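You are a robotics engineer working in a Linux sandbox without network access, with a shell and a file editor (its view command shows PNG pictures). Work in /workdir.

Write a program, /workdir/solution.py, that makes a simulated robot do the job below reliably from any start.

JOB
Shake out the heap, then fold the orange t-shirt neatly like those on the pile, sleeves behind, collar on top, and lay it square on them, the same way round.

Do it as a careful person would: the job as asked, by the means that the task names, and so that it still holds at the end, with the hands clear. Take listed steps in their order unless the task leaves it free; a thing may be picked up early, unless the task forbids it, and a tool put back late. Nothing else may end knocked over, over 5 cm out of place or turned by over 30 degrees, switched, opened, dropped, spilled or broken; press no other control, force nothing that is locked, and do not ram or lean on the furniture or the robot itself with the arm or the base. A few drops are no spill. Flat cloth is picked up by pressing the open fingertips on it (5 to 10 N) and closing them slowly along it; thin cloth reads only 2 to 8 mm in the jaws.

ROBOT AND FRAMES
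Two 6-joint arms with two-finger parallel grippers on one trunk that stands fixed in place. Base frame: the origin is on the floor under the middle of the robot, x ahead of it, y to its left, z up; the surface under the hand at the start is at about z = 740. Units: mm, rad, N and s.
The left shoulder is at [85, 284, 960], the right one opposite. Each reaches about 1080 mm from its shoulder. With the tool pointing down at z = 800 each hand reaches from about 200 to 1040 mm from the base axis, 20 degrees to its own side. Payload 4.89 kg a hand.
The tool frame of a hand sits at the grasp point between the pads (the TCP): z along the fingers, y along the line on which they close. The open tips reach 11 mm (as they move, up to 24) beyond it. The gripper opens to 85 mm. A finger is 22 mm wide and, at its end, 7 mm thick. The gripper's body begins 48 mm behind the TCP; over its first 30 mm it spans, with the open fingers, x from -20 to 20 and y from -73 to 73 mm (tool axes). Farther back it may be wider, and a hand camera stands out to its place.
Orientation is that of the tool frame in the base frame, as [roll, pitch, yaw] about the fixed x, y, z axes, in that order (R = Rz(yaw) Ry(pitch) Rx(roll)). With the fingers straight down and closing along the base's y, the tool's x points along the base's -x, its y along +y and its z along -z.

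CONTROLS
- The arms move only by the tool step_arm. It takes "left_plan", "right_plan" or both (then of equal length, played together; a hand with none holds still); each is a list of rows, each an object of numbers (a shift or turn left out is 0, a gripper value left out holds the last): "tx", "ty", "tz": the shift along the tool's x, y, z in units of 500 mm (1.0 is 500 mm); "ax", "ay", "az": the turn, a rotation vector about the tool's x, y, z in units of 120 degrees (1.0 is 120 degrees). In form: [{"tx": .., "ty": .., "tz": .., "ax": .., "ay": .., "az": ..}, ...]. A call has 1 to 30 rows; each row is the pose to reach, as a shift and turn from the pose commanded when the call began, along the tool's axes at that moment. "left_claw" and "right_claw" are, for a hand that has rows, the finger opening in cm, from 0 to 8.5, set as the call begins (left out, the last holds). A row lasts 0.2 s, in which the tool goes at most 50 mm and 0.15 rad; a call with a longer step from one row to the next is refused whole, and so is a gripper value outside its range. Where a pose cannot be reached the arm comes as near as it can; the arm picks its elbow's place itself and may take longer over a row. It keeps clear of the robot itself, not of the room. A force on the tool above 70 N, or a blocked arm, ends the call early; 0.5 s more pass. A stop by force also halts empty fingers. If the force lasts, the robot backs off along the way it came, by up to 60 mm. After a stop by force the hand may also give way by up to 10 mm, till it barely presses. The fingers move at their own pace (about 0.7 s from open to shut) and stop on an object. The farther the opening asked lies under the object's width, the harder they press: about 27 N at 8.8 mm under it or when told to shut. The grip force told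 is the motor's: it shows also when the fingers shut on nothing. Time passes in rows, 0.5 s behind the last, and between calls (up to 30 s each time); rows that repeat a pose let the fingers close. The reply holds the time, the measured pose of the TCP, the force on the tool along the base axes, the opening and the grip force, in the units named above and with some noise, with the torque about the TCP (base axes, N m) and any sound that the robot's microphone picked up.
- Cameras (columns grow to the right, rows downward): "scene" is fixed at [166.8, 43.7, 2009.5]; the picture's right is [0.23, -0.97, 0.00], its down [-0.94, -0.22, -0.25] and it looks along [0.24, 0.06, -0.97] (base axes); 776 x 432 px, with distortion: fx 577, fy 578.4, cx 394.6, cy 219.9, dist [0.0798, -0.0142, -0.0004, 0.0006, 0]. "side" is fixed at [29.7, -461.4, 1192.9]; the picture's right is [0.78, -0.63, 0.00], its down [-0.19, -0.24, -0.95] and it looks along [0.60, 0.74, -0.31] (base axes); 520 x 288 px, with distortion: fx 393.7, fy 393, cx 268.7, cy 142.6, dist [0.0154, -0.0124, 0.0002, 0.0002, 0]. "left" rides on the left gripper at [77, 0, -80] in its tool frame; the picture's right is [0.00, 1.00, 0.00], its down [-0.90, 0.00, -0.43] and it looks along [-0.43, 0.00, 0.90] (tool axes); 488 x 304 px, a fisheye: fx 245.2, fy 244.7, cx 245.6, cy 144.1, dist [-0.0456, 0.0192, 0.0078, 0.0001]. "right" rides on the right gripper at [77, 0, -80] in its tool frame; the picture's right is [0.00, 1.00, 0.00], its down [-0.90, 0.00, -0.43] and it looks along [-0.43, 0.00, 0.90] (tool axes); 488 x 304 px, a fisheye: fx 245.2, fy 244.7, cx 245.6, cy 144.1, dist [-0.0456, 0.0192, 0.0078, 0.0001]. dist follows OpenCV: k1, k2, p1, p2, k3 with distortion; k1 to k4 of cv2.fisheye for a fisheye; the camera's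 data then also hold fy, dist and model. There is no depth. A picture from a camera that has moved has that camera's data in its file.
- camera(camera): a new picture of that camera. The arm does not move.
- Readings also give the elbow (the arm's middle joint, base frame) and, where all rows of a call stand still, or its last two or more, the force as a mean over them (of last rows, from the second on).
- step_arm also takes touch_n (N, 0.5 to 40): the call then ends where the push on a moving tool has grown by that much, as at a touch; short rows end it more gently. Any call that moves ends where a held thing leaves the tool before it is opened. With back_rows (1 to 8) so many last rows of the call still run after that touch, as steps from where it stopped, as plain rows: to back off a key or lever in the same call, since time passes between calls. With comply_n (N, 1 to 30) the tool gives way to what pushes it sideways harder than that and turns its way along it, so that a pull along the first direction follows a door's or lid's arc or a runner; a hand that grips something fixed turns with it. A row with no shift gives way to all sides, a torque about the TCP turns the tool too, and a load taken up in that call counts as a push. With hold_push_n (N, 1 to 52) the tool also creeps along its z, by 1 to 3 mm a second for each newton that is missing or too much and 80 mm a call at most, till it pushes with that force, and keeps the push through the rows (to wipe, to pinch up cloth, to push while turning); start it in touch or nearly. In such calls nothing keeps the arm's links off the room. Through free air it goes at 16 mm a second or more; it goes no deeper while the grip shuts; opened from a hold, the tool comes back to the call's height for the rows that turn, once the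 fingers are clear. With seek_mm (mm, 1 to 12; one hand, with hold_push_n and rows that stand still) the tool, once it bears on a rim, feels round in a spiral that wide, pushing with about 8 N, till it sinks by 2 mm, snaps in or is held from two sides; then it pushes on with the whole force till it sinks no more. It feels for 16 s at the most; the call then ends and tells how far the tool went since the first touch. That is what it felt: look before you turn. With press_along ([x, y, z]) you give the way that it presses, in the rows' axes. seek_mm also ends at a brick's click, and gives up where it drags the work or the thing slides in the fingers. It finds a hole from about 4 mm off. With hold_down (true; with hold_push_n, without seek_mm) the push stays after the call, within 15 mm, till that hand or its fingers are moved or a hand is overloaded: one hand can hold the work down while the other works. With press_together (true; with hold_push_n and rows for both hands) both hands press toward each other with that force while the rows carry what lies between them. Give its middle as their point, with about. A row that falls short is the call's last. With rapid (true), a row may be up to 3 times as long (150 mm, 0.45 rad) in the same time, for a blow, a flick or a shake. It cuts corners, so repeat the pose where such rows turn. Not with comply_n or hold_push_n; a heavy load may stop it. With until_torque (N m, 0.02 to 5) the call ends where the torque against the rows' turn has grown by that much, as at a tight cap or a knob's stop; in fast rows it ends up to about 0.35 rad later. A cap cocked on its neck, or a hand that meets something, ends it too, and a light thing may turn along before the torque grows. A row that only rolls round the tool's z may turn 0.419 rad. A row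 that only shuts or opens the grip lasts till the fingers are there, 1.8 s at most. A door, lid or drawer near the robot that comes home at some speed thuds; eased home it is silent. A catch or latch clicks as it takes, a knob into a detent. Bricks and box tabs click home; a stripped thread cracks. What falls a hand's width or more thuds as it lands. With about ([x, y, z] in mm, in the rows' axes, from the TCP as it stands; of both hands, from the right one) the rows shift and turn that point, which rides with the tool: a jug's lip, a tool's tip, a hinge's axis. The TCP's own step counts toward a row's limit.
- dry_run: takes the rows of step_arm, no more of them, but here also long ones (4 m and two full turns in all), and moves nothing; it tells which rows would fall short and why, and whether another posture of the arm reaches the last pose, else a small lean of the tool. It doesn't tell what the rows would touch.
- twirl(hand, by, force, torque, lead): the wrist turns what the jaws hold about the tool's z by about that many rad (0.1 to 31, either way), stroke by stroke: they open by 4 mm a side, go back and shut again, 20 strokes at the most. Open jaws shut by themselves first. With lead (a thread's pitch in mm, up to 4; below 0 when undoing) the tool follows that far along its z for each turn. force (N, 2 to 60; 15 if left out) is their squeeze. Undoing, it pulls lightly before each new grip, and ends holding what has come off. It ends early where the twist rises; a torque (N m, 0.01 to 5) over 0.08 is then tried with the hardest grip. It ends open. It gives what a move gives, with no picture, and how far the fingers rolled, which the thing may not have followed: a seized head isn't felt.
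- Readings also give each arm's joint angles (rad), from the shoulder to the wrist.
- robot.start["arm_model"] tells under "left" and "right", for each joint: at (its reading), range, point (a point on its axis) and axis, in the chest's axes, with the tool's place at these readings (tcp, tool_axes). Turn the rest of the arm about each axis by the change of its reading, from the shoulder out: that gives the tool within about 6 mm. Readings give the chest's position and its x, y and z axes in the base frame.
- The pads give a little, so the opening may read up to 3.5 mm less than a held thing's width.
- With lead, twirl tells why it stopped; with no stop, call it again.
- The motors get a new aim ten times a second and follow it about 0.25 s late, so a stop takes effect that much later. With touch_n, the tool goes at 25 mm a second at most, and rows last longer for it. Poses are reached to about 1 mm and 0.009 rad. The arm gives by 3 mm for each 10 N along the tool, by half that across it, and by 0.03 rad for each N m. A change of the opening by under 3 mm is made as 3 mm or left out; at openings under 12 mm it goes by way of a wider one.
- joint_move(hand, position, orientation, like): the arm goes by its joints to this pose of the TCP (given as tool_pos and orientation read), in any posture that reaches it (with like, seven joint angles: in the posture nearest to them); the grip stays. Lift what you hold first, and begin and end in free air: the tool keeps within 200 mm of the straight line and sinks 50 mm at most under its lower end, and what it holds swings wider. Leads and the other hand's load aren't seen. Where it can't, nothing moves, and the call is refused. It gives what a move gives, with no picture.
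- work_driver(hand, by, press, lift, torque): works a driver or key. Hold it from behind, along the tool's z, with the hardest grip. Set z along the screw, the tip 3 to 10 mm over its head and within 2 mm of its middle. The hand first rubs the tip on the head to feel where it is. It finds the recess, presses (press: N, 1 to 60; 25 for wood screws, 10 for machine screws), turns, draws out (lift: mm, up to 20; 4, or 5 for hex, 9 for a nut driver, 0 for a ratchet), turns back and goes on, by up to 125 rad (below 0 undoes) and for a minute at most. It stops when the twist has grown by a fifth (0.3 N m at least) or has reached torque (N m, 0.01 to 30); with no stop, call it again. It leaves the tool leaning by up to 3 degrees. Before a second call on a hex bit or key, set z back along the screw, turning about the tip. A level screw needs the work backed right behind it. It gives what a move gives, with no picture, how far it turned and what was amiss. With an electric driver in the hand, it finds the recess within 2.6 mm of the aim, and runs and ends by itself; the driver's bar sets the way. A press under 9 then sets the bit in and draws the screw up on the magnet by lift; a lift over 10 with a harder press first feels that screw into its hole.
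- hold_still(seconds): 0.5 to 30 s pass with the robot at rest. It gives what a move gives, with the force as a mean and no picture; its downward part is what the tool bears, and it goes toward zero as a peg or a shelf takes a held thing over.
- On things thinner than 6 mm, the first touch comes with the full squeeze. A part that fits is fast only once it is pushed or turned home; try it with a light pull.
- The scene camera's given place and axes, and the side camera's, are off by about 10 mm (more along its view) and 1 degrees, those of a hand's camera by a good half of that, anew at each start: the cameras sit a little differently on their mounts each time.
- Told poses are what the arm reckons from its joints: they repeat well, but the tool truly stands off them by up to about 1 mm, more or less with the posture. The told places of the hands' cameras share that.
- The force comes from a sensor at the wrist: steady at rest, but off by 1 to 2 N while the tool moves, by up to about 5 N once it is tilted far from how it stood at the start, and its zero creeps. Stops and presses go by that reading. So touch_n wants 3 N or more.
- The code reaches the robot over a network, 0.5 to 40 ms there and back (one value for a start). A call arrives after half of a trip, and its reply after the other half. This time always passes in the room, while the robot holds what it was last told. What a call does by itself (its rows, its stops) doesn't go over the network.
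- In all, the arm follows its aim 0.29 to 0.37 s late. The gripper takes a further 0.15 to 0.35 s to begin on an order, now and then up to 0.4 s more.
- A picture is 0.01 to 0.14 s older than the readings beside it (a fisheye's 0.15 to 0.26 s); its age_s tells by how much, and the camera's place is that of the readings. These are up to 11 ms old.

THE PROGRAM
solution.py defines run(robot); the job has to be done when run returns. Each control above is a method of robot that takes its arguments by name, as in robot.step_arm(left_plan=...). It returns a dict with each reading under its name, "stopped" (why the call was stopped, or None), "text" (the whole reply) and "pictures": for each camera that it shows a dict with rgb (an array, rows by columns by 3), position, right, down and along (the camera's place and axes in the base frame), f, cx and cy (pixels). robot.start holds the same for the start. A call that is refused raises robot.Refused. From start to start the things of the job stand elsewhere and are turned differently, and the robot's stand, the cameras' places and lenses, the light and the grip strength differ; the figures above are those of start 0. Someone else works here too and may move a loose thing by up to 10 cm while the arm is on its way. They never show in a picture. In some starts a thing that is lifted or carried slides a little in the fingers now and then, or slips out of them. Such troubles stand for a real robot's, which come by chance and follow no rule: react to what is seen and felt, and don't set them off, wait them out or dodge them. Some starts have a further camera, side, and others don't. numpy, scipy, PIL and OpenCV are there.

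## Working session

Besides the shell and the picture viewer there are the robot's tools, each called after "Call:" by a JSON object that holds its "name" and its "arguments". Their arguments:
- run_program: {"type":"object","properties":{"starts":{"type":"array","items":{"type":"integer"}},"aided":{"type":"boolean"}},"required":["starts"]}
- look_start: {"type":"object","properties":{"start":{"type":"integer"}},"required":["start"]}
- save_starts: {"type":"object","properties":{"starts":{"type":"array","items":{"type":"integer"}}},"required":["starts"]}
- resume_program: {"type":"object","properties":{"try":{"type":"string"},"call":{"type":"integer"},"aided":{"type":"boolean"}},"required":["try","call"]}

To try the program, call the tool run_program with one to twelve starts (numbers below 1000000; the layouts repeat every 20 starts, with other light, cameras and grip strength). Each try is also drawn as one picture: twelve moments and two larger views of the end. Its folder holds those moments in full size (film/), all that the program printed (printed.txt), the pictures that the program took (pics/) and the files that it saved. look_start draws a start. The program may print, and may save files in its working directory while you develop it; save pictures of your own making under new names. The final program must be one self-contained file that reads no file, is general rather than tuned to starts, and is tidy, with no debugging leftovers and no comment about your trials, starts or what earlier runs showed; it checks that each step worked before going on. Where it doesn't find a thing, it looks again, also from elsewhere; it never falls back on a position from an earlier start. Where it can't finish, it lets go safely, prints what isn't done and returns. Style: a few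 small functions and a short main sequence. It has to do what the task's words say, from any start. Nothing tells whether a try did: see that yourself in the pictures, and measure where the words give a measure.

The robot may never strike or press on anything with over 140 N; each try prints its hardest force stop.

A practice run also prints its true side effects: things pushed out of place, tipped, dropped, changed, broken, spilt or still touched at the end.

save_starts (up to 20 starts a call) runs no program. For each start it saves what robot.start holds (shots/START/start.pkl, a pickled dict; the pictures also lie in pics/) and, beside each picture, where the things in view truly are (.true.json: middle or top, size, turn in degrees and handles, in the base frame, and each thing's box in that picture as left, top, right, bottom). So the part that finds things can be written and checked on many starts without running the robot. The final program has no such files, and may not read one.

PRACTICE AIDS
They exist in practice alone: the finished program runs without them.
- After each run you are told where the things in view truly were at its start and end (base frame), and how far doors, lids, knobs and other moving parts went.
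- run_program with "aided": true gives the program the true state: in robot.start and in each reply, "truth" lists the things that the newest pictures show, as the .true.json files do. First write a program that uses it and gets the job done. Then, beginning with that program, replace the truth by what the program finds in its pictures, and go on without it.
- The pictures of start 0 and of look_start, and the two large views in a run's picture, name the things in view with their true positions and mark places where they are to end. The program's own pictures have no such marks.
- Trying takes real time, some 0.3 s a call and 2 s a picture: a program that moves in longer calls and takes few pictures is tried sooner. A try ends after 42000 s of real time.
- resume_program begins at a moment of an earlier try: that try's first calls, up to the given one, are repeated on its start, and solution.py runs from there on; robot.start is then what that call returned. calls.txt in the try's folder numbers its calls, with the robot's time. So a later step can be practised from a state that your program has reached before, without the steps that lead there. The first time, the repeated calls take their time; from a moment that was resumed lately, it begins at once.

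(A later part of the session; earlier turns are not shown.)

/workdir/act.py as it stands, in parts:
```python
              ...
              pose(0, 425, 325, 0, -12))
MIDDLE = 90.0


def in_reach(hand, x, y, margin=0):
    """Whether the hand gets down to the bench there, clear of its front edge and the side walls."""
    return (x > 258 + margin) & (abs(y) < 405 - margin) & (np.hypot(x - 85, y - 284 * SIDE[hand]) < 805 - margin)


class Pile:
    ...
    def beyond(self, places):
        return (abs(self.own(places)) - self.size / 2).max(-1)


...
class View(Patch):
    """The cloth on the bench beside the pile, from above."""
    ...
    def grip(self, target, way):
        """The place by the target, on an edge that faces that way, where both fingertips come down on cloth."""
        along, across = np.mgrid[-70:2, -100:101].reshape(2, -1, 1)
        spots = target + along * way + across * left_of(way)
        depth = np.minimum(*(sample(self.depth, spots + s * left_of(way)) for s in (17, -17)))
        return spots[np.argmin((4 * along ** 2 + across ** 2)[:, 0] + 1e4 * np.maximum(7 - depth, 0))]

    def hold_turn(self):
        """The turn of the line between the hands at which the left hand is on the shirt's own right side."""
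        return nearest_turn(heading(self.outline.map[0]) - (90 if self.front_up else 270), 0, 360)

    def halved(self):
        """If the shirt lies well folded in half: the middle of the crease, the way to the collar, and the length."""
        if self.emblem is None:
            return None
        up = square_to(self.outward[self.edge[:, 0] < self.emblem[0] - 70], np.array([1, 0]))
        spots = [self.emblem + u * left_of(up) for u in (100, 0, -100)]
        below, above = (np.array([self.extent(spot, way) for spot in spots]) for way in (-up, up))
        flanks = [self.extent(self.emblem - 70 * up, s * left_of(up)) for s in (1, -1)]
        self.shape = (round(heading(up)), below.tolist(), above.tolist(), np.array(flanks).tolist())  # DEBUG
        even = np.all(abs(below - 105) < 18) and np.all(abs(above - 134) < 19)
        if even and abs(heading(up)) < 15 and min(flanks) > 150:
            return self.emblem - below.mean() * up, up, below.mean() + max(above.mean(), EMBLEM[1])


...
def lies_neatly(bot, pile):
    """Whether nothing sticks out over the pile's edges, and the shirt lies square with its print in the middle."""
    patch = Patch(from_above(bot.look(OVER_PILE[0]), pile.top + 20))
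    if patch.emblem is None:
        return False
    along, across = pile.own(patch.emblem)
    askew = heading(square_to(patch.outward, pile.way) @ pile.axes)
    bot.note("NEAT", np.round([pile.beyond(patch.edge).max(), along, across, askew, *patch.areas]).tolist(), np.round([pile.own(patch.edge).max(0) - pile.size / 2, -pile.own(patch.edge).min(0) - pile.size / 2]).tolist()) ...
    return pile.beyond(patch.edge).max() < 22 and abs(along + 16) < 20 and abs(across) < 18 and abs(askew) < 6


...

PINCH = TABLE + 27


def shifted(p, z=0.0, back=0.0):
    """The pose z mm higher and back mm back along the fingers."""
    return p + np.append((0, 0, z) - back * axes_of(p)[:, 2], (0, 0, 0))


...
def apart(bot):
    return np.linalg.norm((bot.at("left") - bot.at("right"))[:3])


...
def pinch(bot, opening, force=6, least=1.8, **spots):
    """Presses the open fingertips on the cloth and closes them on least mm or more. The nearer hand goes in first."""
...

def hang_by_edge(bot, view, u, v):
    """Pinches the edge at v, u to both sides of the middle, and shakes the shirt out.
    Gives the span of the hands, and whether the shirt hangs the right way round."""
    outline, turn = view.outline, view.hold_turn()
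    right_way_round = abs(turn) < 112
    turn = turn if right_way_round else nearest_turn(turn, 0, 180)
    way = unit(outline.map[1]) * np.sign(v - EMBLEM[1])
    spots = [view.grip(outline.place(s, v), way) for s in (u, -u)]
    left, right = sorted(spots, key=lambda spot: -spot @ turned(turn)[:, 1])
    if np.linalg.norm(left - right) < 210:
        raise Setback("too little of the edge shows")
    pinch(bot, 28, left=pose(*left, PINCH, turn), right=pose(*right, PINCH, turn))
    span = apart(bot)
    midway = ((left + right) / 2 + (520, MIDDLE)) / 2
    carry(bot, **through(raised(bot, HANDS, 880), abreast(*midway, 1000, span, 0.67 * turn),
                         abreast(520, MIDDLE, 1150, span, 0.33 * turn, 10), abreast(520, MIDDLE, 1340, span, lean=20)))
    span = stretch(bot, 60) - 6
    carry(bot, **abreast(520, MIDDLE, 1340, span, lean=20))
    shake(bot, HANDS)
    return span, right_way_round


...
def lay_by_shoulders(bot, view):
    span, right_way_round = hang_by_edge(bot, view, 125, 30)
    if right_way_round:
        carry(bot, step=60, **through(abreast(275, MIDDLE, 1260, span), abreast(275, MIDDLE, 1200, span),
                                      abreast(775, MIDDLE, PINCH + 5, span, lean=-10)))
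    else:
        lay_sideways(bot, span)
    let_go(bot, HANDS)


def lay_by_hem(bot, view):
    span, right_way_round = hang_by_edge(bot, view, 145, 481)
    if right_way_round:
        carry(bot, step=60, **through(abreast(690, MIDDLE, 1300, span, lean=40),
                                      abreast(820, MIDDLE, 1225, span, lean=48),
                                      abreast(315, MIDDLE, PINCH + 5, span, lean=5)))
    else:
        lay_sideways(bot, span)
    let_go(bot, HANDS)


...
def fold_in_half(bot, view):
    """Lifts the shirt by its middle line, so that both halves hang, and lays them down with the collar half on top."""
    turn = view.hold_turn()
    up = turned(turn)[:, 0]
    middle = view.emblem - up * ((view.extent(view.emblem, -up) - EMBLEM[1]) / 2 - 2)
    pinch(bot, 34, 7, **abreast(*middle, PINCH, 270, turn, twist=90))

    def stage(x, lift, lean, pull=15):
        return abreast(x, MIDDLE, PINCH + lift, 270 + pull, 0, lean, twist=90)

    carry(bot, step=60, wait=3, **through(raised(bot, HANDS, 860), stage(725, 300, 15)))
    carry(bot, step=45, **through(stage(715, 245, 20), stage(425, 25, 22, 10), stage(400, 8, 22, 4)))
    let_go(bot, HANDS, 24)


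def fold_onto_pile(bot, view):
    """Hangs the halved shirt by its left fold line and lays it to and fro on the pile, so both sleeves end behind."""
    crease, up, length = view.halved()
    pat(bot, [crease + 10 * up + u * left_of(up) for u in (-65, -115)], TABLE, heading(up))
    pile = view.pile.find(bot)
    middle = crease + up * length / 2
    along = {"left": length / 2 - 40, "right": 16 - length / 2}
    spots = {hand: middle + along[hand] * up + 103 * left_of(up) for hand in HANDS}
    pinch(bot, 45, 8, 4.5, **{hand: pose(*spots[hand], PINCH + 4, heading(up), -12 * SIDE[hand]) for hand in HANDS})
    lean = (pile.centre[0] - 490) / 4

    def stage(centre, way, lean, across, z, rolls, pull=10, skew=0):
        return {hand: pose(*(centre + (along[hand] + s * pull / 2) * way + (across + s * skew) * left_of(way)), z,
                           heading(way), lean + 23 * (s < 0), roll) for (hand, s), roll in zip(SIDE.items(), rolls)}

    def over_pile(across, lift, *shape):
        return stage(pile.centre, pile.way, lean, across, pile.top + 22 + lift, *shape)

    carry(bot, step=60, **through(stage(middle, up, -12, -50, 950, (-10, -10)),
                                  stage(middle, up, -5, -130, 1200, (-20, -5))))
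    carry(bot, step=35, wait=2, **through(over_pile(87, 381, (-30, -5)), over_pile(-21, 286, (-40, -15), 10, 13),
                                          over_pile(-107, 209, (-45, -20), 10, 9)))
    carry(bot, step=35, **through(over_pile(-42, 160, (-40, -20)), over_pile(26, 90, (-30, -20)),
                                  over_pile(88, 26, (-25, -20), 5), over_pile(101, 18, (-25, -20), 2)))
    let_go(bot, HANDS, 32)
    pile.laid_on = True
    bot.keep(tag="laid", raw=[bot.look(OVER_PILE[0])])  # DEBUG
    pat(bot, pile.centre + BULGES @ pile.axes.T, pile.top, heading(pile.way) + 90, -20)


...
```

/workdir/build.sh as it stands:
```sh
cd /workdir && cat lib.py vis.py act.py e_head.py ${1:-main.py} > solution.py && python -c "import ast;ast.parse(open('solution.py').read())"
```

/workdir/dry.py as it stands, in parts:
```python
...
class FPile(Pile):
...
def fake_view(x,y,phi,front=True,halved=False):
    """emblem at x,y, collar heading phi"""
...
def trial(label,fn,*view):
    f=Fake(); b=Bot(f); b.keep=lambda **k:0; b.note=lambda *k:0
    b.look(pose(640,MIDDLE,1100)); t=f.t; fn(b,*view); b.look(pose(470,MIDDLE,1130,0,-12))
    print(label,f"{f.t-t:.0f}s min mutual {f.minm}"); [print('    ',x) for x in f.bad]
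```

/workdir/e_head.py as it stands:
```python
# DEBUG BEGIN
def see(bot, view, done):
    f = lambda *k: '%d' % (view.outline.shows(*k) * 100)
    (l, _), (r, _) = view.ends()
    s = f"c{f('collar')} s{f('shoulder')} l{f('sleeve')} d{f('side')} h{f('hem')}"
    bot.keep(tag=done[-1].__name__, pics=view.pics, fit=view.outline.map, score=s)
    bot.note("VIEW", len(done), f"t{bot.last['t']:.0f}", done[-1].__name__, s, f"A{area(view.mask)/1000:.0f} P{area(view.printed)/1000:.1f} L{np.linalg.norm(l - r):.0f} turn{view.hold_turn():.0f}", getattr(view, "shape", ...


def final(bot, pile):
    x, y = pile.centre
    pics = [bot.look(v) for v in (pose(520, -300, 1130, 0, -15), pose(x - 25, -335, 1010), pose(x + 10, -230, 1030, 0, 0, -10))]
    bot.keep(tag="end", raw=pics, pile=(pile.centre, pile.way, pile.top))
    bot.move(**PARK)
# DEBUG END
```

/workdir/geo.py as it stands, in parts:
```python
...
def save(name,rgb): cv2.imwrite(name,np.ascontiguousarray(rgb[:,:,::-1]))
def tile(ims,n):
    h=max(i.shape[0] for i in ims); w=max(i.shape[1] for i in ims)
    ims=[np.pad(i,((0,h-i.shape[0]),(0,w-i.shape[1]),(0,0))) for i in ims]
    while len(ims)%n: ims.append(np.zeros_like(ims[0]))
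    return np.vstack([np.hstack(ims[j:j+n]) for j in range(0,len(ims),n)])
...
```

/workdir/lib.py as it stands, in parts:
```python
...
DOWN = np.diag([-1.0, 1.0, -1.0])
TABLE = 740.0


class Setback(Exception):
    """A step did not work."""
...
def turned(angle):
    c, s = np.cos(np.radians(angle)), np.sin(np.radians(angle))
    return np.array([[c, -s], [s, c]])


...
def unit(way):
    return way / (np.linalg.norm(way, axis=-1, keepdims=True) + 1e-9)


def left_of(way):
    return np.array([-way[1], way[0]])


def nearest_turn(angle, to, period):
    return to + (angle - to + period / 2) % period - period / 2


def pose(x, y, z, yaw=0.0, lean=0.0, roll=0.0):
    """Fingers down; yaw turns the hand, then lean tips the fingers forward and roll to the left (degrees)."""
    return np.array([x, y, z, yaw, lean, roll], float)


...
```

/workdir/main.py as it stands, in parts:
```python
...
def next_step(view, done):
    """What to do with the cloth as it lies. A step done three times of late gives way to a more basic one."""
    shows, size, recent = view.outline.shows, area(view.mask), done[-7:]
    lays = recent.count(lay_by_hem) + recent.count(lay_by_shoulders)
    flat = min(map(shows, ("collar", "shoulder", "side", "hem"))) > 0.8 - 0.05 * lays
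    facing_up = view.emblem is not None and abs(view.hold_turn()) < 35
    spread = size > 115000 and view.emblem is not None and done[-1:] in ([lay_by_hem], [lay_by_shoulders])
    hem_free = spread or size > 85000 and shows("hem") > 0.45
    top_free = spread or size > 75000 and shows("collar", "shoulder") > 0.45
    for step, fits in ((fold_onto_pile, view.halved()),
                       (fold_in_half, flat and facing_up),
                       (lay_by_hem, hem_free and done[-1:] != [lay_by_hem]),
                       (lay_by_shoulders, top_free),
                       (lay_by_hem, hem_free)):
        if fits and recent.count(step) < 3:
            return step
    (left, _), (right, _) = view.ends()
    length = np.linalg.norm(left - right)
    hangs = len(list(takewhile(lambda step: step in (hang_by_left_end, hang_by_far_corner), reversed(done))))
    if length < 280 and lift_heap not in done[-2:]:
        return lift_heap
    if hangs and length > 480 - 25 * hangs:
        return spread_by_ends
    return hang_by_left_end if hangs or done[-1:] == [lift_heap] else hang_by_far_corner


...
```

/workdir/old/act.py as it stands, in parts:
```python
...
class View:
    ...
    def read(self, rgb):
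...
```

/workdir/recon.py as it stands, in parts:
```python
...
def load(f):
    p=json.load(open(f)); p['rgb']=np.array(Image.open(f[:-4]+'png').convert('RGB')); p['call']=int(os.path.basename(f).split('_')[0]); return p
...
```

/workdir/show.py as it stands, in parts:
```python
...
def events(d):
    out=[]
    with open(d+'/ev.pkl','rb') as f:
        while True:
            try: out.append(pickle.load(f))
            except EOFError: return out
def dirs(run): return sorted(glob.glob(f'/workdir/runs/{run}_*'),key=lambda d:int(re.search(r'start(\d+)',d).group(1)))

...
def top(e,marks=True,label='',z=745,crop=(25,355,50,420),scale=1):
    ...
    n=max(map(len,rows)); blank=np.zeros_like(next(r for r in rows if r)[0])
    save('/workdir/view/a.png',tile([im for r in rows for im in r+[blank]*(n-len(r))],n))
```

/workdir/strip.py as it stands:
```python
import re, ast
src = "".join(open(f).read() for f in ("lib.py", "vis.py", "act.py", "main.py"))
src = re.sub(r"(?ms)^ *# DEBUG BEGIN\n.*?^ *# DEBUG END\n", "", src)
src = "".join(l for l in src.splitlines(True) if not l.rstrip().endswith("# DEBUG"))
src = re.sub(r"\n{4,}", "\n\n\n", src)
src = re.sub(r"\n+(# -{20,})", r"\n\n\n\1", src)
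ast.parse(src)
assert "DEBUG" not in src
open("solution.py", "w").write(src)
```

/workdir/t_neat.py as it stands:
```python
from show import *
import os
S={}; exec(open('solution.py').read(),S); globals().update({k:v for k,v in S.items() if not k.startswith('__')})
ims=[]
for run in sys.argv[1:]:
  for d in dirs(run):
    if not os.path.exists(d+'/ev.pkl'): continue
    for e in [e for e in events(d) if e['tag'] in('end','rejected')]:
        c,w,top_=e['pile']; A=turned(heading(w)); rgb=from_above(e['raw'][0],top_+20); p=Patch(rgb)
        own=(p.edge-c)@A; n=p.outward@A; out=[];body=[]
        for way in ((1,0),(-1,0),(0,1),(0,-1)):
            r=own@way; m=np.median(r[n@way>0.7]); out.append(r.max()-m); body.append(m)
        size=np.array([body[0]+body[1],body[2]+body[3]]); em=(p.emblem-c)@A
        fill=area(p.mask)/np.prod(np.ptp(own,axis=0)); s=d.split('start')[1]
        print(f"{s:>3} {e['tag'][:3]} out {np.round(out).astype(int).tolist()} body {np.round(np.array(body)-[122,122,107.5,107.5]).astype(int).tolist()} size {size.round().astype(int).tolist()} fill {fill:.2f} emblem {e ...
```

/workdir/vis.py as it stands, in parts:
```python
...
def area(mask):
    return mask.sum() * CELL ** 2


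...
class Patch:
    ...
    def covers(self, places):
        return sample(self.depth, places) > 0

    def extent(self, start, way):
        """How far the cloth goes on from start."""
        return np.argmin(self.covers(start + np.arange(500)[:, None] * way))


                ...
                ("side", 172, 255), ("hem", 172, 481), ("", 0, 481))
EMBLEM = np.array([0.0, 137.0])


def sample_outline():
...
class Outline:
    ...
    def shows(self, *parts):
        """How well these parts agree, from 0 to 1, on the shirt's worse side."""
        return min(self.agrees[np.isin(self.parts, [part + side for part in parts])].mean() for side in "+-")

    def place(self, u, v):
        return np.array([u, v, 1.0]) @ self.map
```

```bash
cd /workdir && cat > /tmp/ed2.py <<'E'
def sub(f, a, b):
    s = open(f).read()
    assert s.count(a) == 1, (f, a, s.count(a))
    open(f, "w").write(s.replace(a, b))

sub("vis.py", '''EMBLEM = np.array([0.0, 137.0])
''', '''EMBLEM = np.array([0.0, 137.0])
SHOULDERS, HEM = (125, 30), (145, 481)
''')
sub("act.py", '''    def halved(self):
''', '''    def edge_grips(self, u, v):
        """Poses that pinch the edge at v, u or a little more to both sides of the middle. None if the hands lack reach
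        or room there; they need more room when one stands behind the other."""
        turn = self.hold_turn()
        turn = turn if abs(turn) < WIDEST_TURN else nearest_turn(turn, 0, 180)
        way = unit(self.outline.map[1]) * np.sign(v - EMBLEM[1])
        for wide in (u, u + 20, u + 40):
            spots = [self.grip(self.outline.place(s, v), way) for s in (wide, -wide)]
            left, right = sorted(spots, key=lambda spot: -spot @ turned(turn)[:, 1])
            roomy = np.linalg.norm(left - right) > 180 + 0.1 * abs(left - right)[0]
            if roomy and in_reach("left", *left) and in_reach("right", *right):
                return {"left": pose(*left, PINCH, turn), "right": pose(*right, PINCH, turn)}

    def halved(self):
''')
sub("act.py", '''MIDDLE = 90.0
''', '''MIDDLE = 90.0
PINCH = TABLE + 27
WIDEST_TURN = 112
''')
sub("act.py", '''PINCH = TABLE + 27


def shifted''', '''def shifted''')
sub("act.py", '''        spots = [self.emblem + u * left_of(up) for u in (100, 0, -100)]
        below, above = (np.array([self.extent(spot, way) for spot in spots]) for way in (-up, up))
        flanks = [self.extent(self.emblem - 70 * up, s * left_of(up)) for s in (1, -1)]
''', '''        sides = left_of(up), -left_of(up)
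        below = np.array([self.extent(self.emblem + 100 * side, -up) for side in sides])
        above = np.array([self.extent(self.emblem + 100 * side, up) for side in (*sides, 0)])
        flanks = [100 + self.extent(self.emblem + 100 * side - 70 * up, side) for side in sides]
''')
sub("act.py", '''def hang_by_edge(bot, view, u, v):
    """Pinches the edge at v, u to both sides of the middle, and shakes the shirt out.
    Gives the span of the hands, and whether the shirt hangs the right way round."""
    outline, turn = view.outline, view.hold_turn()
    right_way_round = abs(turn) < 112
    turn = turn if right_way_round else nearest_turn(turn, 0, 180)
    way = unit(outline.map[1]) * np.sign(v - EMBLEM[1])
    spots = [view.grip(outline.place(s, v), way) for s in (u, -u)]
    left, right = sorted(spots, key=lambda spot: -spot @ turned(turn)[:, 1])
    if np.linalg.norm(left - right) < 210:
        raise Setback("too little of the edge shows")
    pinch(bot, 28, left=pose(*left, PINCH, turn), right=pose(*right, PINCH, turn))
    span = apart(bot)
    midway = ((left + right) / 2 + (520, MIDDLE)) / 2
''', '''def hang_by_edge(bot, grips):
    """Pinches an edge with both hands, draws it taut and shakes the shirt out. Gives the span of the hands."""
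    pinch(bot, 28, **grips)
    span, between = apart(bot), (grips["left"] + grips["right"]) / 2
    midway, turn = (between[:2] + (520, MIDDLE)) / 2, between[3]
''')
sub("act.py", '''    return span, right_way_round
''', '''    return span
''')
sub("act.py", '''    span, right_way_round = hang_by_edge(bot, view, 125, 30)
    if right_way_round:
''', '''    span = hang_by_edge(bot, view.edge_grips(*SHOULDERS))
    if abs(view.hold_turn()) < WIDEST_TURN:
''')
sub("act.py", '''    span, right_way_round = hang_by_edge(bot, view, 145, 481)
    if right_way_round:
''', '''    span = hang_by_edge(bot, view.edge_grips(*HEM))
    if abs(view.hold_turn()) < WIDEST_TURN:
''')
sub("act.py", '''    middle = view.emblem - up * ((view.extent(view.emblem, -up) - EMBLEM[1]) / 2 - 2)
''', '''    length = max(EMBLEM[1] + view.extent(view.emblem, -up), HEM[1])
    middle = view.emblem - up * (length / 2 - EMBLEM[1] - 3)
''')
sub("act.py", '''    lean = (pile.centre[0] - 490) / 4
''', '''    lean = (pile.centre[0] - 490) / 4
    target = pile.centre - (FINGERTIP * np.sin(np.radians(lean)), -2)
''')
sub("act.py", '''        return stage(pile.centre, pile.way, lean, across, pile.top + 22 + lift, *shape)
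''', '''        return stage(target, pile.way, lean, across, pile.top + FINGERTIP + lift, *shape)
''')
sub("lib.py", '''TABLE = 740.0
''', '''TABLE = 740.0
FINGERTIP = 22.0
''')
sub("act.py", '''    """Whether nothing sticks out over the pile's edges, and the shirt lies square with its print in the middle."""
''', '''    """Whether the shirt lies square with its print in the middle, and nothing juts out of it or over the pile."""
''')
sub("act.py", '''    return pile.beyond(patch.edge).max() < 22 and abs(along + 16) < 20 and abs(across) < 18 and abs(askew) < 6
''', '''    sides = [patch.edge[patch.outward @ way > 0.7] @ way for way in (*pile.axes.T, *-pile.axes.T)]
    compact = pile.beyond(patch.edge).max() < 22 and all(side.max() - np.median(side) < 14.5 for side in sides)
    return compact and abs(along + 16) < 20 and abs(across) < 18 and abs(askew) < 6
''')
sub("main.py", '''    hem_free = spread or size > 85000 and shows("hem") > 0.45
    top_free = spread or size > 75000 and shows("collar", "shoulder") > 0.45
''', '''    hem_free = (spread or size > 85000 and shows("hem") > 0.45) and view.edge_grips(*HEM)
    top_free = (spread or size > 75000 and shows("collar", "shoulder") > 0.45) and view.edge_grips(*SHOULDERS)
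''')
E
python /tmp/ed2.py && python strip.py && awk 'length>120{print FNR": "length}' solution.py; cat > t_new.py <<'E'
from show import *
import os, collections
S={}; exec(open('solution.py').read(),S); globals().update({k:v for k,v in S.items() if not k.startswith('__')})
class P(Pile):
    def __init__(s): s.centre=np.array([470,-333.]); s.axes=np.eye(2); s.size=np.array([330,215])
ims=[]; ch=collections.Counter(); G=[]
for run in sys.argv[1:]:
  for d in dirs(run):
    if not os.path.exists(d+'/ev.pkl'): continue
    ev=[e for e in events(d) if 'pics' in e]; done=[]; s=d.split('start')[1]; last=None
    for k,e in enumerate(ev):
        if e['tag'].startswith(('lay','fold_on')) or k and ev[k-1]['tag']=='fold_in_half':
            v=View(e['pics'],P()); st=next_step(v,done).__name__
            if st!=e['tag']: ch[e['tag'],st]+=1; print(s,k+1,e['tag'],'->',st)
            if st.startswith('lay'):
                u,vv=SHOULDERS if 'shoul' in st else HEM; g=v.edge_grips(u,vv); G.append((st,g,abs(v.hold_turn())<112))
                way=unit(v.outline.map[1])*np.sign(vv-137); sp=[v.grip(v.outline.place(q,vv),way) for q in (u,-u)]
                D=np.linalg.norm((g['left']-g['right'])[:2]); key=(st,round(v.hold_turn()/10),round(area(v.mask)/3000))
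                if abs(np.linalg.norm(sp[0]-sp[1])-D)>.1 and key!=last:
                    last=key; e['pts']=[p[:2] for p in g.values()]; ims.append(top(e,label=f"{s}.{k+1} {st[7:10]} {D:.0f}",scale=.75,crop=(45,355,85,405)))
        done.append(S[e['tag']])
print(ch); save('view/a.png',tile(ims,6)); pickle.dump(G,open('/tmp/G.pkl','wb'))
E
python t_new.py 027 028 031
```

```text
23 7 lay_by_shoulders -> lay_by_hem
23 9 lay_by_shoulders -> lay_by_hem
35 15 lay_by_hem -> lay_by_shoulders
106 9 lay_by_shoulders -> lay_by_hem
106 11 lay_by_shoulders -> lay_by_hem
108 16 lay_by_shoulders -> lay_by_hem
108 18 lay_by_shoulders -> lay_by_hem
110 24 lay_by_hem -> lay_by_shoulders
110 26 lay_by_hem -> hang_by_far_corner
111 40 hang_by_far_corner -> fold_onto_pile
Counter({('lay_by_shoulders', 'lay_by_hem'): 6, ('lay_by_hem', 'lay_by_shoulders'): 2, ('lay_by_hem', 'hang_by_far_corner'): 1, ('hang_by_far_corner', 'fold_onto_pile'): 1})
```

View /workdir/view/a.png

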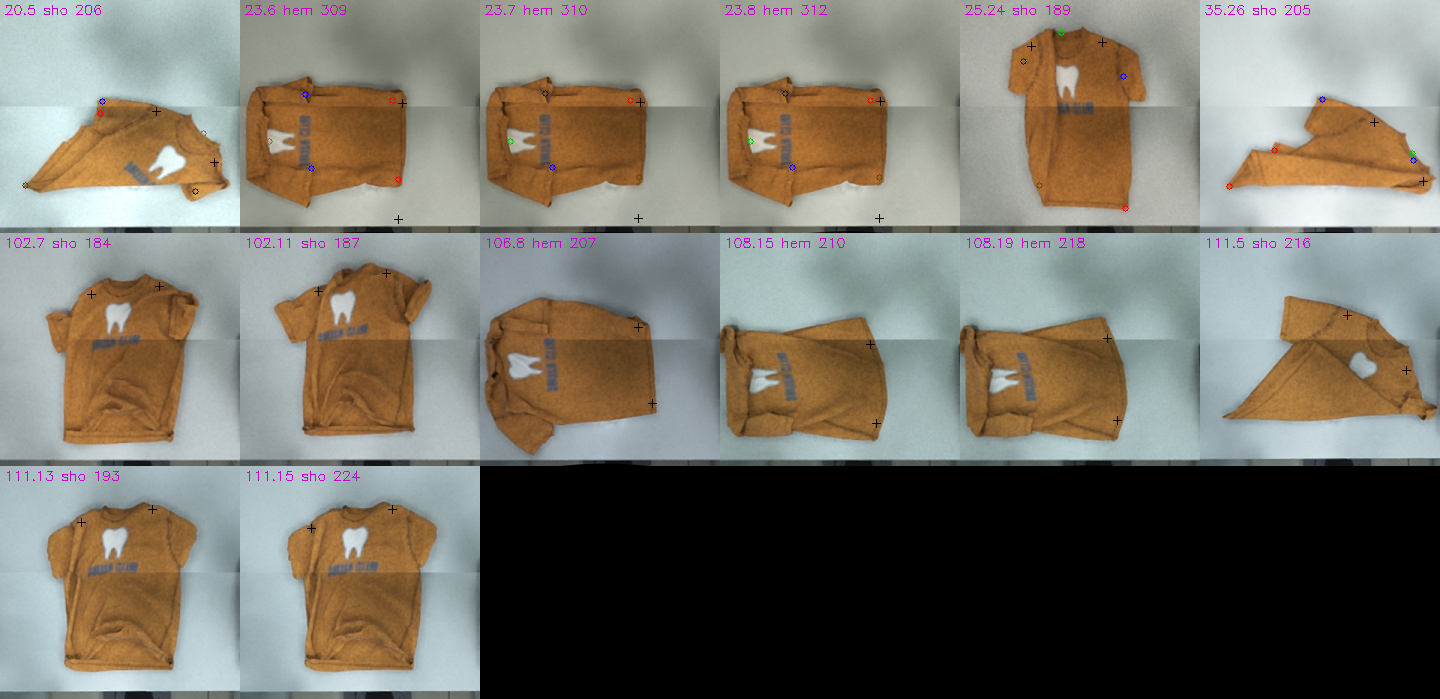

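```bash
cd /workdir && python - <<'E'
s=open('act.py').read()
a='''            if roomy and in_reach("left", *left) and in_reach("right", *right):
'''
assert a in s
s=s.replace(a,'''            if roomy and self.covers(spots).all() and in_reach("left", *left) and in_reach("right", *right):
''')
open('act.py','w').write(s)
E
python strip.py && python t_new.py 027 028 031 | tail -14 && sh build.sh && cat > t_dry3.py <<'E'
from dry import *
G=pickle.load(open('/tmp/G.pkl','rb')); seen=set()
class V:
    def __init__(s,g,ok): s.g,s.ok=g,ok
    def edge_grips(s,*a): return s.g
    def hold_turn(s): return 0 if s.ok else 180
for st,g,ok in G:
    D=np.linalg.norm((g['left']-g['right'])[:2]); t=g['left'][3]; key=(st,round(D/10),round(t/20),ok)
    if key in seen or D>(212 if abs(t)>70 else 200): continue
    seen.add(key); trial(f"{st} {D:.0f} {t:.0f} {ok}",S[st],V(g,ok))
for c in ((421,-333,8),(530,-333,-8)):
    FPile.c=c; trial(f'z{c}',fold_onto_pile,fake_view(505,90,0,1,1))
trial('half',fold_in_half,fake_view(640,90,0))
E
python t_dry3.py 2>&1 | cut -c1-260; python strip.py
```

```text
23 6 lay_by_hem -> hang_by_far_corner
23 7 lay_by_shoulders -> hang_by_far_corner
23 8 lay_by_hem -> hang_by_far_corner
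23 9 lay_by_shoulders -> hang_by_far_corner
23 10 lay_by_hem -> hang_by_far_corner
35 15 lay_by_hem -> lay_by_shoulders
106 9 lay_by_shoulders -> lay_by_hem
106 11 lay_by_shoulders -> lay_by_hem
108 16 lay_by_shoulders -> lay_by_hem
108 18 lay_by_shoulders -> lay_by_hem
110 24 lay_by_hem -> lay_by_shoulders
110 26 lay_by_hem -> hang_by_far_corner
111 40 hang_by_far_corner -> fold_onto_pile
Counter({('lay_by_hem', 'hang_by_far_corner'): 4, ('lay_by_shoulders', 'lay_by_hem'): 4, ('lay_by_shoulders', 'hang_by_far_corner'): 2, ('lay_by_hem', 'lay_by_shoulders'): 2, ('hang_by_far_corner', 'fold_onto_pile'): 1})
lay_by_shoulders 183 2 True 21s min mutual 39
lay_by_shoulders 189 2 True 21s min mutual 45
lay_by_shoulders 199 -1 True 21s min mutual 55
lay_by_shoulders 199 -55 True 20s min mutual 53
Traceback (most recent call last):
  File "/workdir/t_dry3.py", line 10, in <module>
    seen.add(key); trial(f"{st} {D:.0f} {t:.0f} {ok}",S[st],V(g,ok))
                   ~~~~~^^^^^^^^^^^^^^^^^^^^^^^^^^^^^^^^^^^^^^^^^^^^
  File "/workdir/dry.py", line 58, in trial
    b.look(pose(640,MIDDLE,1100)); t=f.t; fn(b,*view); b.look(pose(470,MIDDLE,1130,0,-12))
                                          ~~^^^^^^^^^
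  File "<string>", line 695, in lay_by_hem
  File "<string>", line 665, in hang_by_edge
  File "<string>", line 549, in pinch
  File "<string>", line 111, in move
  File "<string>", line 95, in play
  File "/workdir/dry.py", line 38, in step_arm
    if m[0]<25 and ('mutual' not in worst or m[0]<worst['mutual'][0]): worst['mutual']=(m,np.round(s.p['left']).astype(int).tolist(),np.round(s.p['right']).astype(int).tolist())
                                             ^^^^^^^^^^^^^^^^^^^^^^^
TypeError: '<' not supported between instances of 'int' and 'tuple'
```

```bash
cd /workdir && sed -i "s/m\[0\]<worst\['mutual'\]\[0\])/m[0]<worst['mutual'][0][0])/" dry.py && sh build.sh && python t_dry3.py 2>&1 | cut -c1-260; python strip.py; grep -c DEBUG solution.py
```

```text
lay_by_shoulders 183 2 True 21s min mutual 39
lay_by_shoulders 189 2 True 21s min mutual 45
lay_by_shoulders 199 -1 True 21s min mutual 55
lay_by_shoulders 199 -55 True 20s min mutual 53
lay_by_hem 207 93 True 21s min mutual 14
     (4, {'mutual': ((14, 'w3', 'w2'), [398, -37, 812], [601, 0, 812])})
     (5, {'mutual': ((14, 'w3', 'w2'), [398, -37, 790], [601, 0, 790])})
     (8, {'mutual': ((14, 'w3', 'w2'), [398, -37, 824], [601, 0, 824])})
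lay_by_shoulders 196 -21 False 26s min mutual 46
lay_by_hem 195 2 True 20s min mutual 51
lay_by_shoulders 203 93 True 22s min mutual 19
     (4, {'mutual': ((19, 'w3', 'w2'), [412, -19, 812], [615, -7, 812])})
     (5, {'mutual': ((19, 'w3', 'w2'), [412, -19, 790], [615, -7, 790])})
     (8, {'mutual': ((19, 'w3', 'w2'), [412, -19, 824], [615, -7, 824])})
lay_by_shoulders 193 -40 True 21s min mutual 48
lay_by_hem 197 12 True 20s min mutual 53
z(421, -333, 8) 65s min mutual 87
z(530, -333, -8) 65s min mutual 85
half 16s min mutual 139
0
```

```bash
cd /workdir && python t_same.py solution.py | tail -4; mkdir -p old/v032 && cp lib.py vis.py act.py e_head.py main.py solution.py old/v032/
```

```text
Traceback (most recent call last):
  File "/workdir/t_same.py", line 30, in <module>
    ev=events(d); pp=[e for e in ev if e['tag']=='pile'][-1]['pile']
  File "/workdir/t_same.py", line 8, in events
    with open(d+'/ev.pkl','rb') as f:
         ~~~~^^^^^^^^^^^^^^^^^^
FileNotFoundError: [Errno 2] No such file or directory: 'runs/028_start37/ev.pkl'
```

Call:
{"name": "run_program", "arguments": {"starts": [112,113,114,115,116,117,118,119,120,121,122,123], "aided": false}}

```text
start 112: the program ran to its end; ended at 944 s after 550 calls; force stops 0; side effects: none; picture: runs/032_start112/film.png
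truly, at the start (base frame, mm): orange t-shirt middle [500.0, 57.0, 772.0], its own corners (two of the hem, then the upper outer ends) [[512.0, -6.0, 741.0], [499.0, 68.0, 741.0], [555.0, 164.0, 741.0], [580.0, 32.0, 741.0]], the middle of its top edge [587.0, 138.0, 743.0], 18% lying open; folded orange t-shirt middle [451.0, -332.0, 800.0], turned -90.0 degrees; folded orange t-shirt middle [456.0, -337.0, 779.0], turned -89.0 degrees; folded orange t-shirt middle [459.0, -333.0, 758.0], turned -91.0 degrees; shirt board middle [456.0, -335.0, 744.0], turned -90.0 degrees
truly, at the end (base frame, mm): orange t-shirt middle [449.0, -330.0, 821.0], its own corners (two of the hem, then the upper outer ends) [[562.0, -297.0, 812.0], [561.0, -363.0, 812.0], [464.0, -312.0, 811.0], [460.0, -364.0, 824.0]], the middle of its top edge [564.0, -331.0, 815.0], 29% lying open; folded orange t-shirt middle [452.0, -332.0, 800.0], turned -90.0 degrees; folded orange t-shirt middle [457.0, -337.0, 779.0], turned -89.0 degrees; folded orange t-shirt middle [459.0, -333.0, 758.0], turned -91.0 degrees; shirt board middle [456.0, -335.0, 744.0], turned -90.0 degrees
Setback: the cloth slipped from the fingers.
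Done: the shirt lies folded on the pile.

start 113: the program ran to its end; ended at 591 s after 351 calls; force stops 0; side effects: none; picture: runs/032_start113/film.png
truly, at the start (base frame, mm): orange t-shirt middle [508.0, 81.0, 770.0], its own corners (two of the hem, then the upper outer ends) [[553.0, 148.0, 742.0], [485.0, 101.0, 744.0], [431.0, 121.0, 741.0], [610.0, 104.0, 741.0]], the middle of its top edge [452.0, -3.0, 749.0], 17% lying open; folded orange t-shirt middle [451.0, -332.0, 800.0], turned -90.0 degrees; folded orange t-shirt middle [456.0, -337.0, 779.0], turned -89.0 degrees; folded orange t-shirt middle [459.0, -333.0, 758.0], turned -91.0 degrees; shirt board middle [456.0, -335.0, 744.0], turned -90.0 degrees
truly, at the end (base frame, mm): orange t-shirt middle [445.0, -329.0, 821.0], its own corners (two of the hem, then the upper outer ends) [[567.0, -274.0, 812.0], [575.0, -368.0, 811.0], [462.0, -303.0, 811.0], [444.0, -323.0, 818.0]], the middle of its top edge [551.0, -336.0, 816.0], 29% lying open; folded orange t-shirt middle [452.0, -332.0, 800.0], turned -90.0 degrees; folded orange t-shirt middle [456.0, -337.0, 779.0], turned -89.0 degrees; folded orange t-shirt middle [459.0, -333.0, 758.0], turned -91.0 degrees; shirt board middle [456.0, -335.0, 744.0], turned -90.0 degrees
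Done: the shirt lies folded on the pile.

start 114: the program ran to its end; ended at 444 s after 267 calls; force stops 0; side effects: none; picture: runs/032_start114/film.png
truly, at the start (base frame, mm): orange t-shirt middle [515.0, 92.0, 772.0], its own corners (two of the hem, then the upper outer ends) [[514.0, 156.0, 741.0], [515.0, 81.0, 741.0], [443.0, -4.0, 741.0], [440.0, 130.0, 741.0]], the middle of its top edge [416.0, 26.0, 743.0], 18% lying open; folded orange t-shirt middle [448.0, -333.0, 800.0], turned -89.0 degrees; folded orange t-shirt middle [454.0, -338.0, 779.0], turned -88.0 degrees; folded orange t-shirt middle [456.0, -334.0, 758.0], turned -91.0 degrees; shirt board middle [453.0, -336.0, 744.0], turned -90.0 degrees
truly, at the end (base frame, mm): orange t-shirt middle [440.0, -332.0, 820.0], its own corners (two of the hem, then the upper outer ends) [[570.0, -287.0, 820.0], [552.0, -388.0, 812.0], [434.0, -316.0, 811.0], [468.0, -352.0, 818.0]], the middle of its top edge [541.0, -339.0, 817.0], 30% lying open; folded orange t-shirt middle [448.0, -333.0, 800.0], turned -89.0 degrees; folded orange t-shirt middle [454.0, -338.0, 779.0], turned -88.0 degrees; folded orange t-shirt middle [456.0, -334.0, 758.0], turned -91.0 degrees; shirt board middle [453.0, -336.0, 744.0], turned -90.0 degrees
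Done: the shirt lies folded on the pile.

start 115: the program ran to its end; ended at 336 s after 210 calls; force stops 0; side effects: none; picture: runs/032_start115/film.png
truly, at the start (base frame, mm): orange t-shirt middle [490.0, 64.0, 772.0], its own corners (two of the hem, then the upper outer ends) [[460.0, 8.0, 741.0], [496.0, 74.0, 741.0], [600.0, 114.0, 741.0], [537.0, -5.0, 741.0]], the middle of its top edge [608.0, 74.0, 743.0], 18% lying open; folded orange t-shirt middle [466.0, -333.0, 800.0], turned -91.0 degrees; folded orange t-shirt middle [469.0, -339.0, 779.0], turned -90.0 degrees; folded orange t-shirt middle [473.0, -335.0, 758.0], turned -92.0 degrees; shirt board middle [470.0, -336.0, 744.0], turned -91.0 degrees
truly, at the end (base frame, mm): orange t-shirt middle [460.0, -336.0, 820.0], its own corners (two of the hem, then the upper outer ends) [[589.0, -300.0, 811.0], [578.0, -378.0, 812.0], [486.0, -309.0, 811.0], [465.0, -375.0, 820.0]], the middle of its top edge [573.0, -328.0, 818.0], 30% lying open; folded orange t-shirt middle [466.0, -333.0, 800.0], turned -91.0 degrees; folded orange t-shirt middle [469.0, -339.0, 779.0], turned -90.0 degrees; folded orange t-shirt middle [474.0, -335.0, 758.0], turned -92.0 degrees; shirt board middle [470.0, -336.0, 744.0], turned -91.0 degrees
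Done: the shirt lies folded on the pile.

start 116: the program ran to its end; ended at 444 s after 274 calls; force stops 0; side effects: none; picture: runs/032_start116/film.png
truly, at the start (base frame, mm): orange t-shirt middle [512.0, 78.0, 770.0], its own corners (two of the hem, then the upper outer ends) [[591.0, 91.0, 742.0], [510.0, 108.0, 744.0], [487.0, 161.0, 741.0], [599.0, 20.0, 741.0]], the middle of its top edge [412.0, 60.0, 749.0], 18% lying open; folded orange t-shirt middle [451.0, -332.0, 800.0], turned -90.0 degrees; folded orange t-shirt middle [456.0, -337.0, 779.0], turned -89.0 degrees; folded orange t-shirt middle [459.0, -333.0, 758.0], turned -91.0 degrees; shirt board middle [456.0, -335.0, 744.0], turned -90.0 degrees
truly, at the end (base frame, mm): orange t-shirt middle [448.0, -332.0, 821.0], its own corners (two of the hem, then the upper outer ends) [[568.0, -275.0, 816.0], [555.0, -339.0, 813.0], [465.0, -322.0, 811.0], [473.0, -361.0, 824.0]], the middle of its top edge [571.0, -327.0, 819.0], 28% lying open; folded orange t-shirt middle [452.0, -332.0, 800.0], turned -90.0 degrees; folded orange t-shirt middle [456.0, -337.0, 779.0], turned -89.0 degrees; folded orange t-shirt middle [459.0, -333.0, 758.0], turned -91.0 degrees; shirt board middle [456.0, -335.0, 744.0], turned -90.0 degrees
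Setback: stopped in row 4 (left hand): the held thing left the tool; the commanded pose is now the measured one.
Done: the shirt lies folded on the pile.

start 117: the program ran to its end; ended at 997 s after 578 calls; force stops 0; side effects: none; picture: runs/032_start117/film.png
truly, at the start (base frame, mm): orange t-shirt middle [509.0, 69.0, 770.0], its own corners (two of the hem, then the upper outer ends) [[520.0, -11.0, 742.0], [539.0, 70.0, 744.0], [593.0, 92.0, 741.0], [449.0, -17.0, 741.0]], the middle of its top edge [493.0, 169.0, 749.0], 18% lying open; folded orange t-shirt middle [478.0, -333.0, 800.0], turned -85.0 degrees; folded orange t-shirt middle [485.0, -334.0, 779.0], turned -84.0 degrees; folded orange t-shirt middle [490.0, -330.0, 758.0], turned -87.0 degrees; shirt board middle [483.0, -335.0, 744.0], turned -86.0 degrees
truly, at the end (base frame, mm): orange t-shirt middle [474.0, -332.0, 820.0], its own corners (two of the hem, then the upper outer ends) [[597.0, -295.0, 812.0], [590.0, -371.0, 812.0], [503.0, -314.0, 811.0], [492.0, -363.0, 817.0]], the middle of its top edge [593.0, -309.0, 818.0], 29% lying open; folded orange t-shirt middle [479.0, -332.0, 800.0], turned -85.0 degrees; folded orange t-shirt middle [485.0, -334.0, 779.0], turned -84.0 degrees; folded orange t-shirt middle [490.0, -330.0, 758.0], turned -87.0 degrees; shirt board middle [483.0, -335.0, 744.0], turned -86.0 degrees
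Setback: the fingers caught too little cloth.
Setback: the fingers caught too little cloth.
Done: the shirt lies folded on the pile.

start 118: the program ran to its end; ended at 301 s after 196 calls; force stops 0; side effects: none; picture: runs/032_start118/film.png
truly, at the start (base frame, mm): orange t-shirt middle [490.0, 86.0, 772.0], its own corners (two of the hem, then the upper outer ends) [[426.0, 92.0, 741.0], [501.0, 84.0, 741.0], [577.0, 3.0, 741.0], [443.0, 16.0, 741.0]], the middle of its top edge [544.0, -20.0, 743.0], 18% lying open; folded orange t-shirt middle [490.0, -333.0, 800.0], turned -82.0 degrees; folded orange t-shirt middle [497.0, -333.0, 779.0], turned -81.0 degrees; folded orange t-shirt middle [502.0, -327.0, 758.0], turned -84.0 degrees; shirt board middle [495.0, -335.0, 744.0], turned -82.0 degrees
truly, at the end (base frame, mm): orange t-shirt middle [484.0, -335.0, 821.0], its own corners (two of the hem, then the upper outer ends) [[600.0, -256.0, 810.0], [584.0, -344.0, 812.0], [518.0, -331.0, 811.0], [493.0, -372.0, 829.0]], the middle of its top edge [599.0, -311.0, 819.0], 28% lying open; folded orange t-shirt middle [491.0, -332.0, 800.0], turned -82.0 degrees; folded orange t-shirt middle [497.0, -333.0, 779.0], turned -81.0 degrees; folded orange t-shirt middle [502.0, -327.0, 758.0], turned -84.0 degrees; shirt board middle [495.0, -335.0, 744.0], turned -82.0 degrees
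Done: the shirt lies folded on the pile.

start 119: the program ran to its end; ended at 418 s after 247 calls; force stops 0; side effects: none; picture: runs/032_start119/film.png
truly, at the start (base frame, mm): orange t-shirt middle [488.0, 82.0, 772.0], its own corners (two of the hem, then the upper outer ends) [[424.0, 73.0, 741.0], [499.0, 83.0, 741.0], [592.0, 22.0, 741.0], [459.0, 3.0, 741.0]], the middle of its top edge [566.0, -8.0, 743.0], 18% lying open; folded orange t-shirt middle [483.0, -334.0, 800.0], turned -83.0 degrees; folded orange t-shirt middle [489.0, -335.0, 779.0], turned -81.0 degrees; folded orange t-shirt middle [494.0, -329.0, 758.0], turned -84.0 degrees; shirt board middle [488.0, -336.0, 744.0], turned -83.0 degrees
truly, at the end (base frame, mm): orange t-shirt middle [482.0, -335.0, 822.0], its own corners (two of the hem, then the upper outer ends) [[582.0, -292.0, 820.0], [598.0, -353.0, 812.0], [508.0, -318.0, 811.0], [491.0, -362.0, 827.0]], the middle of its top edge [600.0, -301.0, 820.0], 29% lying open; folded orange t-shirt middle [483.0, -333.0, 800.0], turned -83.0 degrees; folded orange t-shirt middle [489.0, -334.0, 779.0], turned -81.0 degrees; folded orange t-shirt middle [494.0, -328.0, 758.0], turned -84.0 degrees; shirt board middle [488.0, -336.0, 744.0], turned -83.0 degrees
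Done: the shirt lies folded on the pile.

start 120: the program ran to its end; ended at 482 s after 285 calls; force stops 0; side effects: none; picture: runs/032_start120/film.png
truly, at the start (base frame, mm): orange t-shirt middle [488.0, 82.0, 772.0], its own corners (two of the hem, then the upper outer ends) [[424.0, 73.0, 741.0], [499.0, 83.0, 741.0], [592.0, 22.0, 741.0], [459.0, 3.0, 741.0]], the middle of its top edge [565.0, -9.0, 743.0], 18% lying open; folded orange t-shirt middle [469.0, -333.0, 800.0], turned -92.0 degrees; folded orange t-shirt middle [471.0, -340.0, 779.0], turned -90.0 degrees; folded orange t-shirt middle [476.0, -336.0, 758.0], turned -93.0 degrees; shirt board middle [473.0, -337.0, 744.0], turned -92.0 degrees
truly, at the end (base frame, mm): orange t-shirt middle [462.0, -336.0, 821.0], its own corners (two of the hem, then the upper outer ends) [[591.0, -317.0, 816.0], [570.0, -390.0, 812.0], [494.0, -315.0, 811.0], [467.0, -379.0, 821.0]], the middle of its top edge [575.0, -330.0, 823.0], 29% lying open; folded orange t-shirt middle [469.0, -333.0, 800.0], turned -92.0 degrees; folded orange t-shirt middle [476.0, -336.0, 758.0], turned -93.0 degrees; shirt board middle [473.0, -337.0, 744.0], turned -92.0 degrees
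Setback: the fingers caught too little cloth.
Setback: the fingers caught too little cloth.
Done: the shirt lies folded on the pile.

start 121: the program ran to its end; ended at 609 s after 347 calls; force stops 0; side effects: none; picture: runs/032_start121/film.png
truly, at the start (base frame, mm): orange t-shirt middle [506.0, 56.0, 772.0], its own corners (two of the hem, then the upper outer ends) [[538.0, 0.0, 741.0], [501.0, 66.0, 741.0], [524.0, 175.0, 741.0], [590.0, 57.0, 741.0]], the middle of its top edge [562.0, 161.0, 743.0], 18% lying open; folded orange t-shirt middle [439.0, -333.0, 800.0], turned -93.0 degrees; folded orange t-shirt middle [441.0, -341.0, 779.0], turned -91.0 degrees; folded orange t-shirt middle [447.0, -337.0, 758.0], turned -94.0 degrees; shirt board middle [444.0, -337.0, 744.0], turned -93.0 degrees
truly, at the end (base frame, mm): orange t-shirt middle [438.0, -334.0, 821.0], its own corners (two of the hem, then the upper outer ends) [[556.0, -296.0, 812.0], [536.0, -368.0, 811.0], [463.0, -325.0, 811.0], [459.0, -370.0, 822.0]], the middle of its top edge [561.0, -331.0, 814.0], 29% lying open; folded orange t-shirt middle [439.0, -333.0, 800.0], turned -93.0 degrees; folded orange t-shirt middle [441.0, -341.0, 779.0], turned -91.0 degrees; folded orange t-shirt middle [447.0, -337.0, 758.0], turned -94.0 degrees; shirt board middle [444.0, -337.0, 744.0], turned -93.0 degrees
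Setback: the fingers caught too little cloth.
Done: the shirt lies folded on the pile.

start 122: the program ran to its end; ended at 678 s after 404 calls; force stops 0; side effects: none; picture: runs/032_start122/film.png
truly, at the start (base frame, mm): orange t-shirt middle [523.0, 84.0, 772.0], its own corners (two of the hem, then the upper outer ends) [[558.0, 138.0, 741.0], [516.0, 75.0, 741.0], [409.0, 45.0, 741.0], [482.0, 158.0, 741.0]], the middle of its top edge [404.0, 85.0, 743.0], 18% lying open; folded orange t-shirt middle [437.0, -335.0, 800.0], turned -88.0 degrees; folded orange t-shirt middle [443.0, -339.0, 779.0], turned -87.0 degrees; folded orange t-shirt middle [446.0, -334.0, 758.0], turned -90.0 degrees; shirt board middle [441.0, -337.0, 744.0], turned -88.0 degrees
truly, at the end (base frame, mm): orange t-shirt middle [440.0, -334.0, 821.0], its own corners (two of the hem, then the upper outer ends) [[558.0, -265.0, 803.0], [541.0, -337.0, 812.0], [440.0, -326.0, 811.0], [463.0, -330.0, 827.0]], the middle of its top edge [559.0, -328.0, 818.0], 29% lying open; folded orange t-shirt middle [436.0, -333.0, 800.0], turned -89.0 degrees; folded orange t-shirt middle [443.0, -338.0, 779.0], turned -88.0 degrees; folded orange t-shirt middle [445.0, -334.0, 758.0], turned -90.0 degrees; shirt board middle [441.0, -337.0, 744.0], turned -88.0 degrees
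Setback: the fingers caught too little cloth.
Done: the shirt lies folded on the pile.

start 123: the program ran to its end; ended at 374 s after 230 calls; force stops 0; side effects: none; picture: runs/032_start123/film.png
truly, at the start (base frame, mm): orange t-shirt middle [491.0, 87.0, 772.0], its own corners (two of the hem, then the upper outer ends) [[428.0, 97.0, 741.0], [502.0, 84.0, 741.0], [573.0, -1.0, 741.0], [440.0, 20.0, 741.0]], the middle of its top edge [538.0, -22.0, 743.0], 18% lying open; folded orange t-shirt middle [456.0, -334.0, 800.0], turned -85.0 degrees; folded orange t-shirt middle [462.0, -336.0, 779.0], turned -84.0 degrees; folded orange t-shirt middle [468.0, -332.0, 758.0], turned -87.0 degrees; shirt board middle [461.0, -337.0, 744.0], turned -86.0 degrees
truly, at the end (base frame, mm): orange t-shirt middle [451.0, -337.0, 820.0], its own corners (two of the hem, then the upper outer ends) [[568.0, -280.0, 819.0], [564.0, -394.0, 812.0], [467.0, -314.0, 811.0], [452.0, -357.0, 826.0]], the middle of its top edge [558.0, -315.0, 821.0], 30% lying open; folded orange t-shirt middle [456.0, -334.0, 800.0], turned -85.0 degrees; folded orange t-shirt middle [462.0, -336.0, 779.0], turned -84.0 degrees; folded orange t-shirt middle [468.0, -332.0, 758.0], turned -87.0 degrees; shirt board middle [461.0, -337.0, 744.0], turned -86.0 degrees
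Done: the shirt lies folded on the pile.
```

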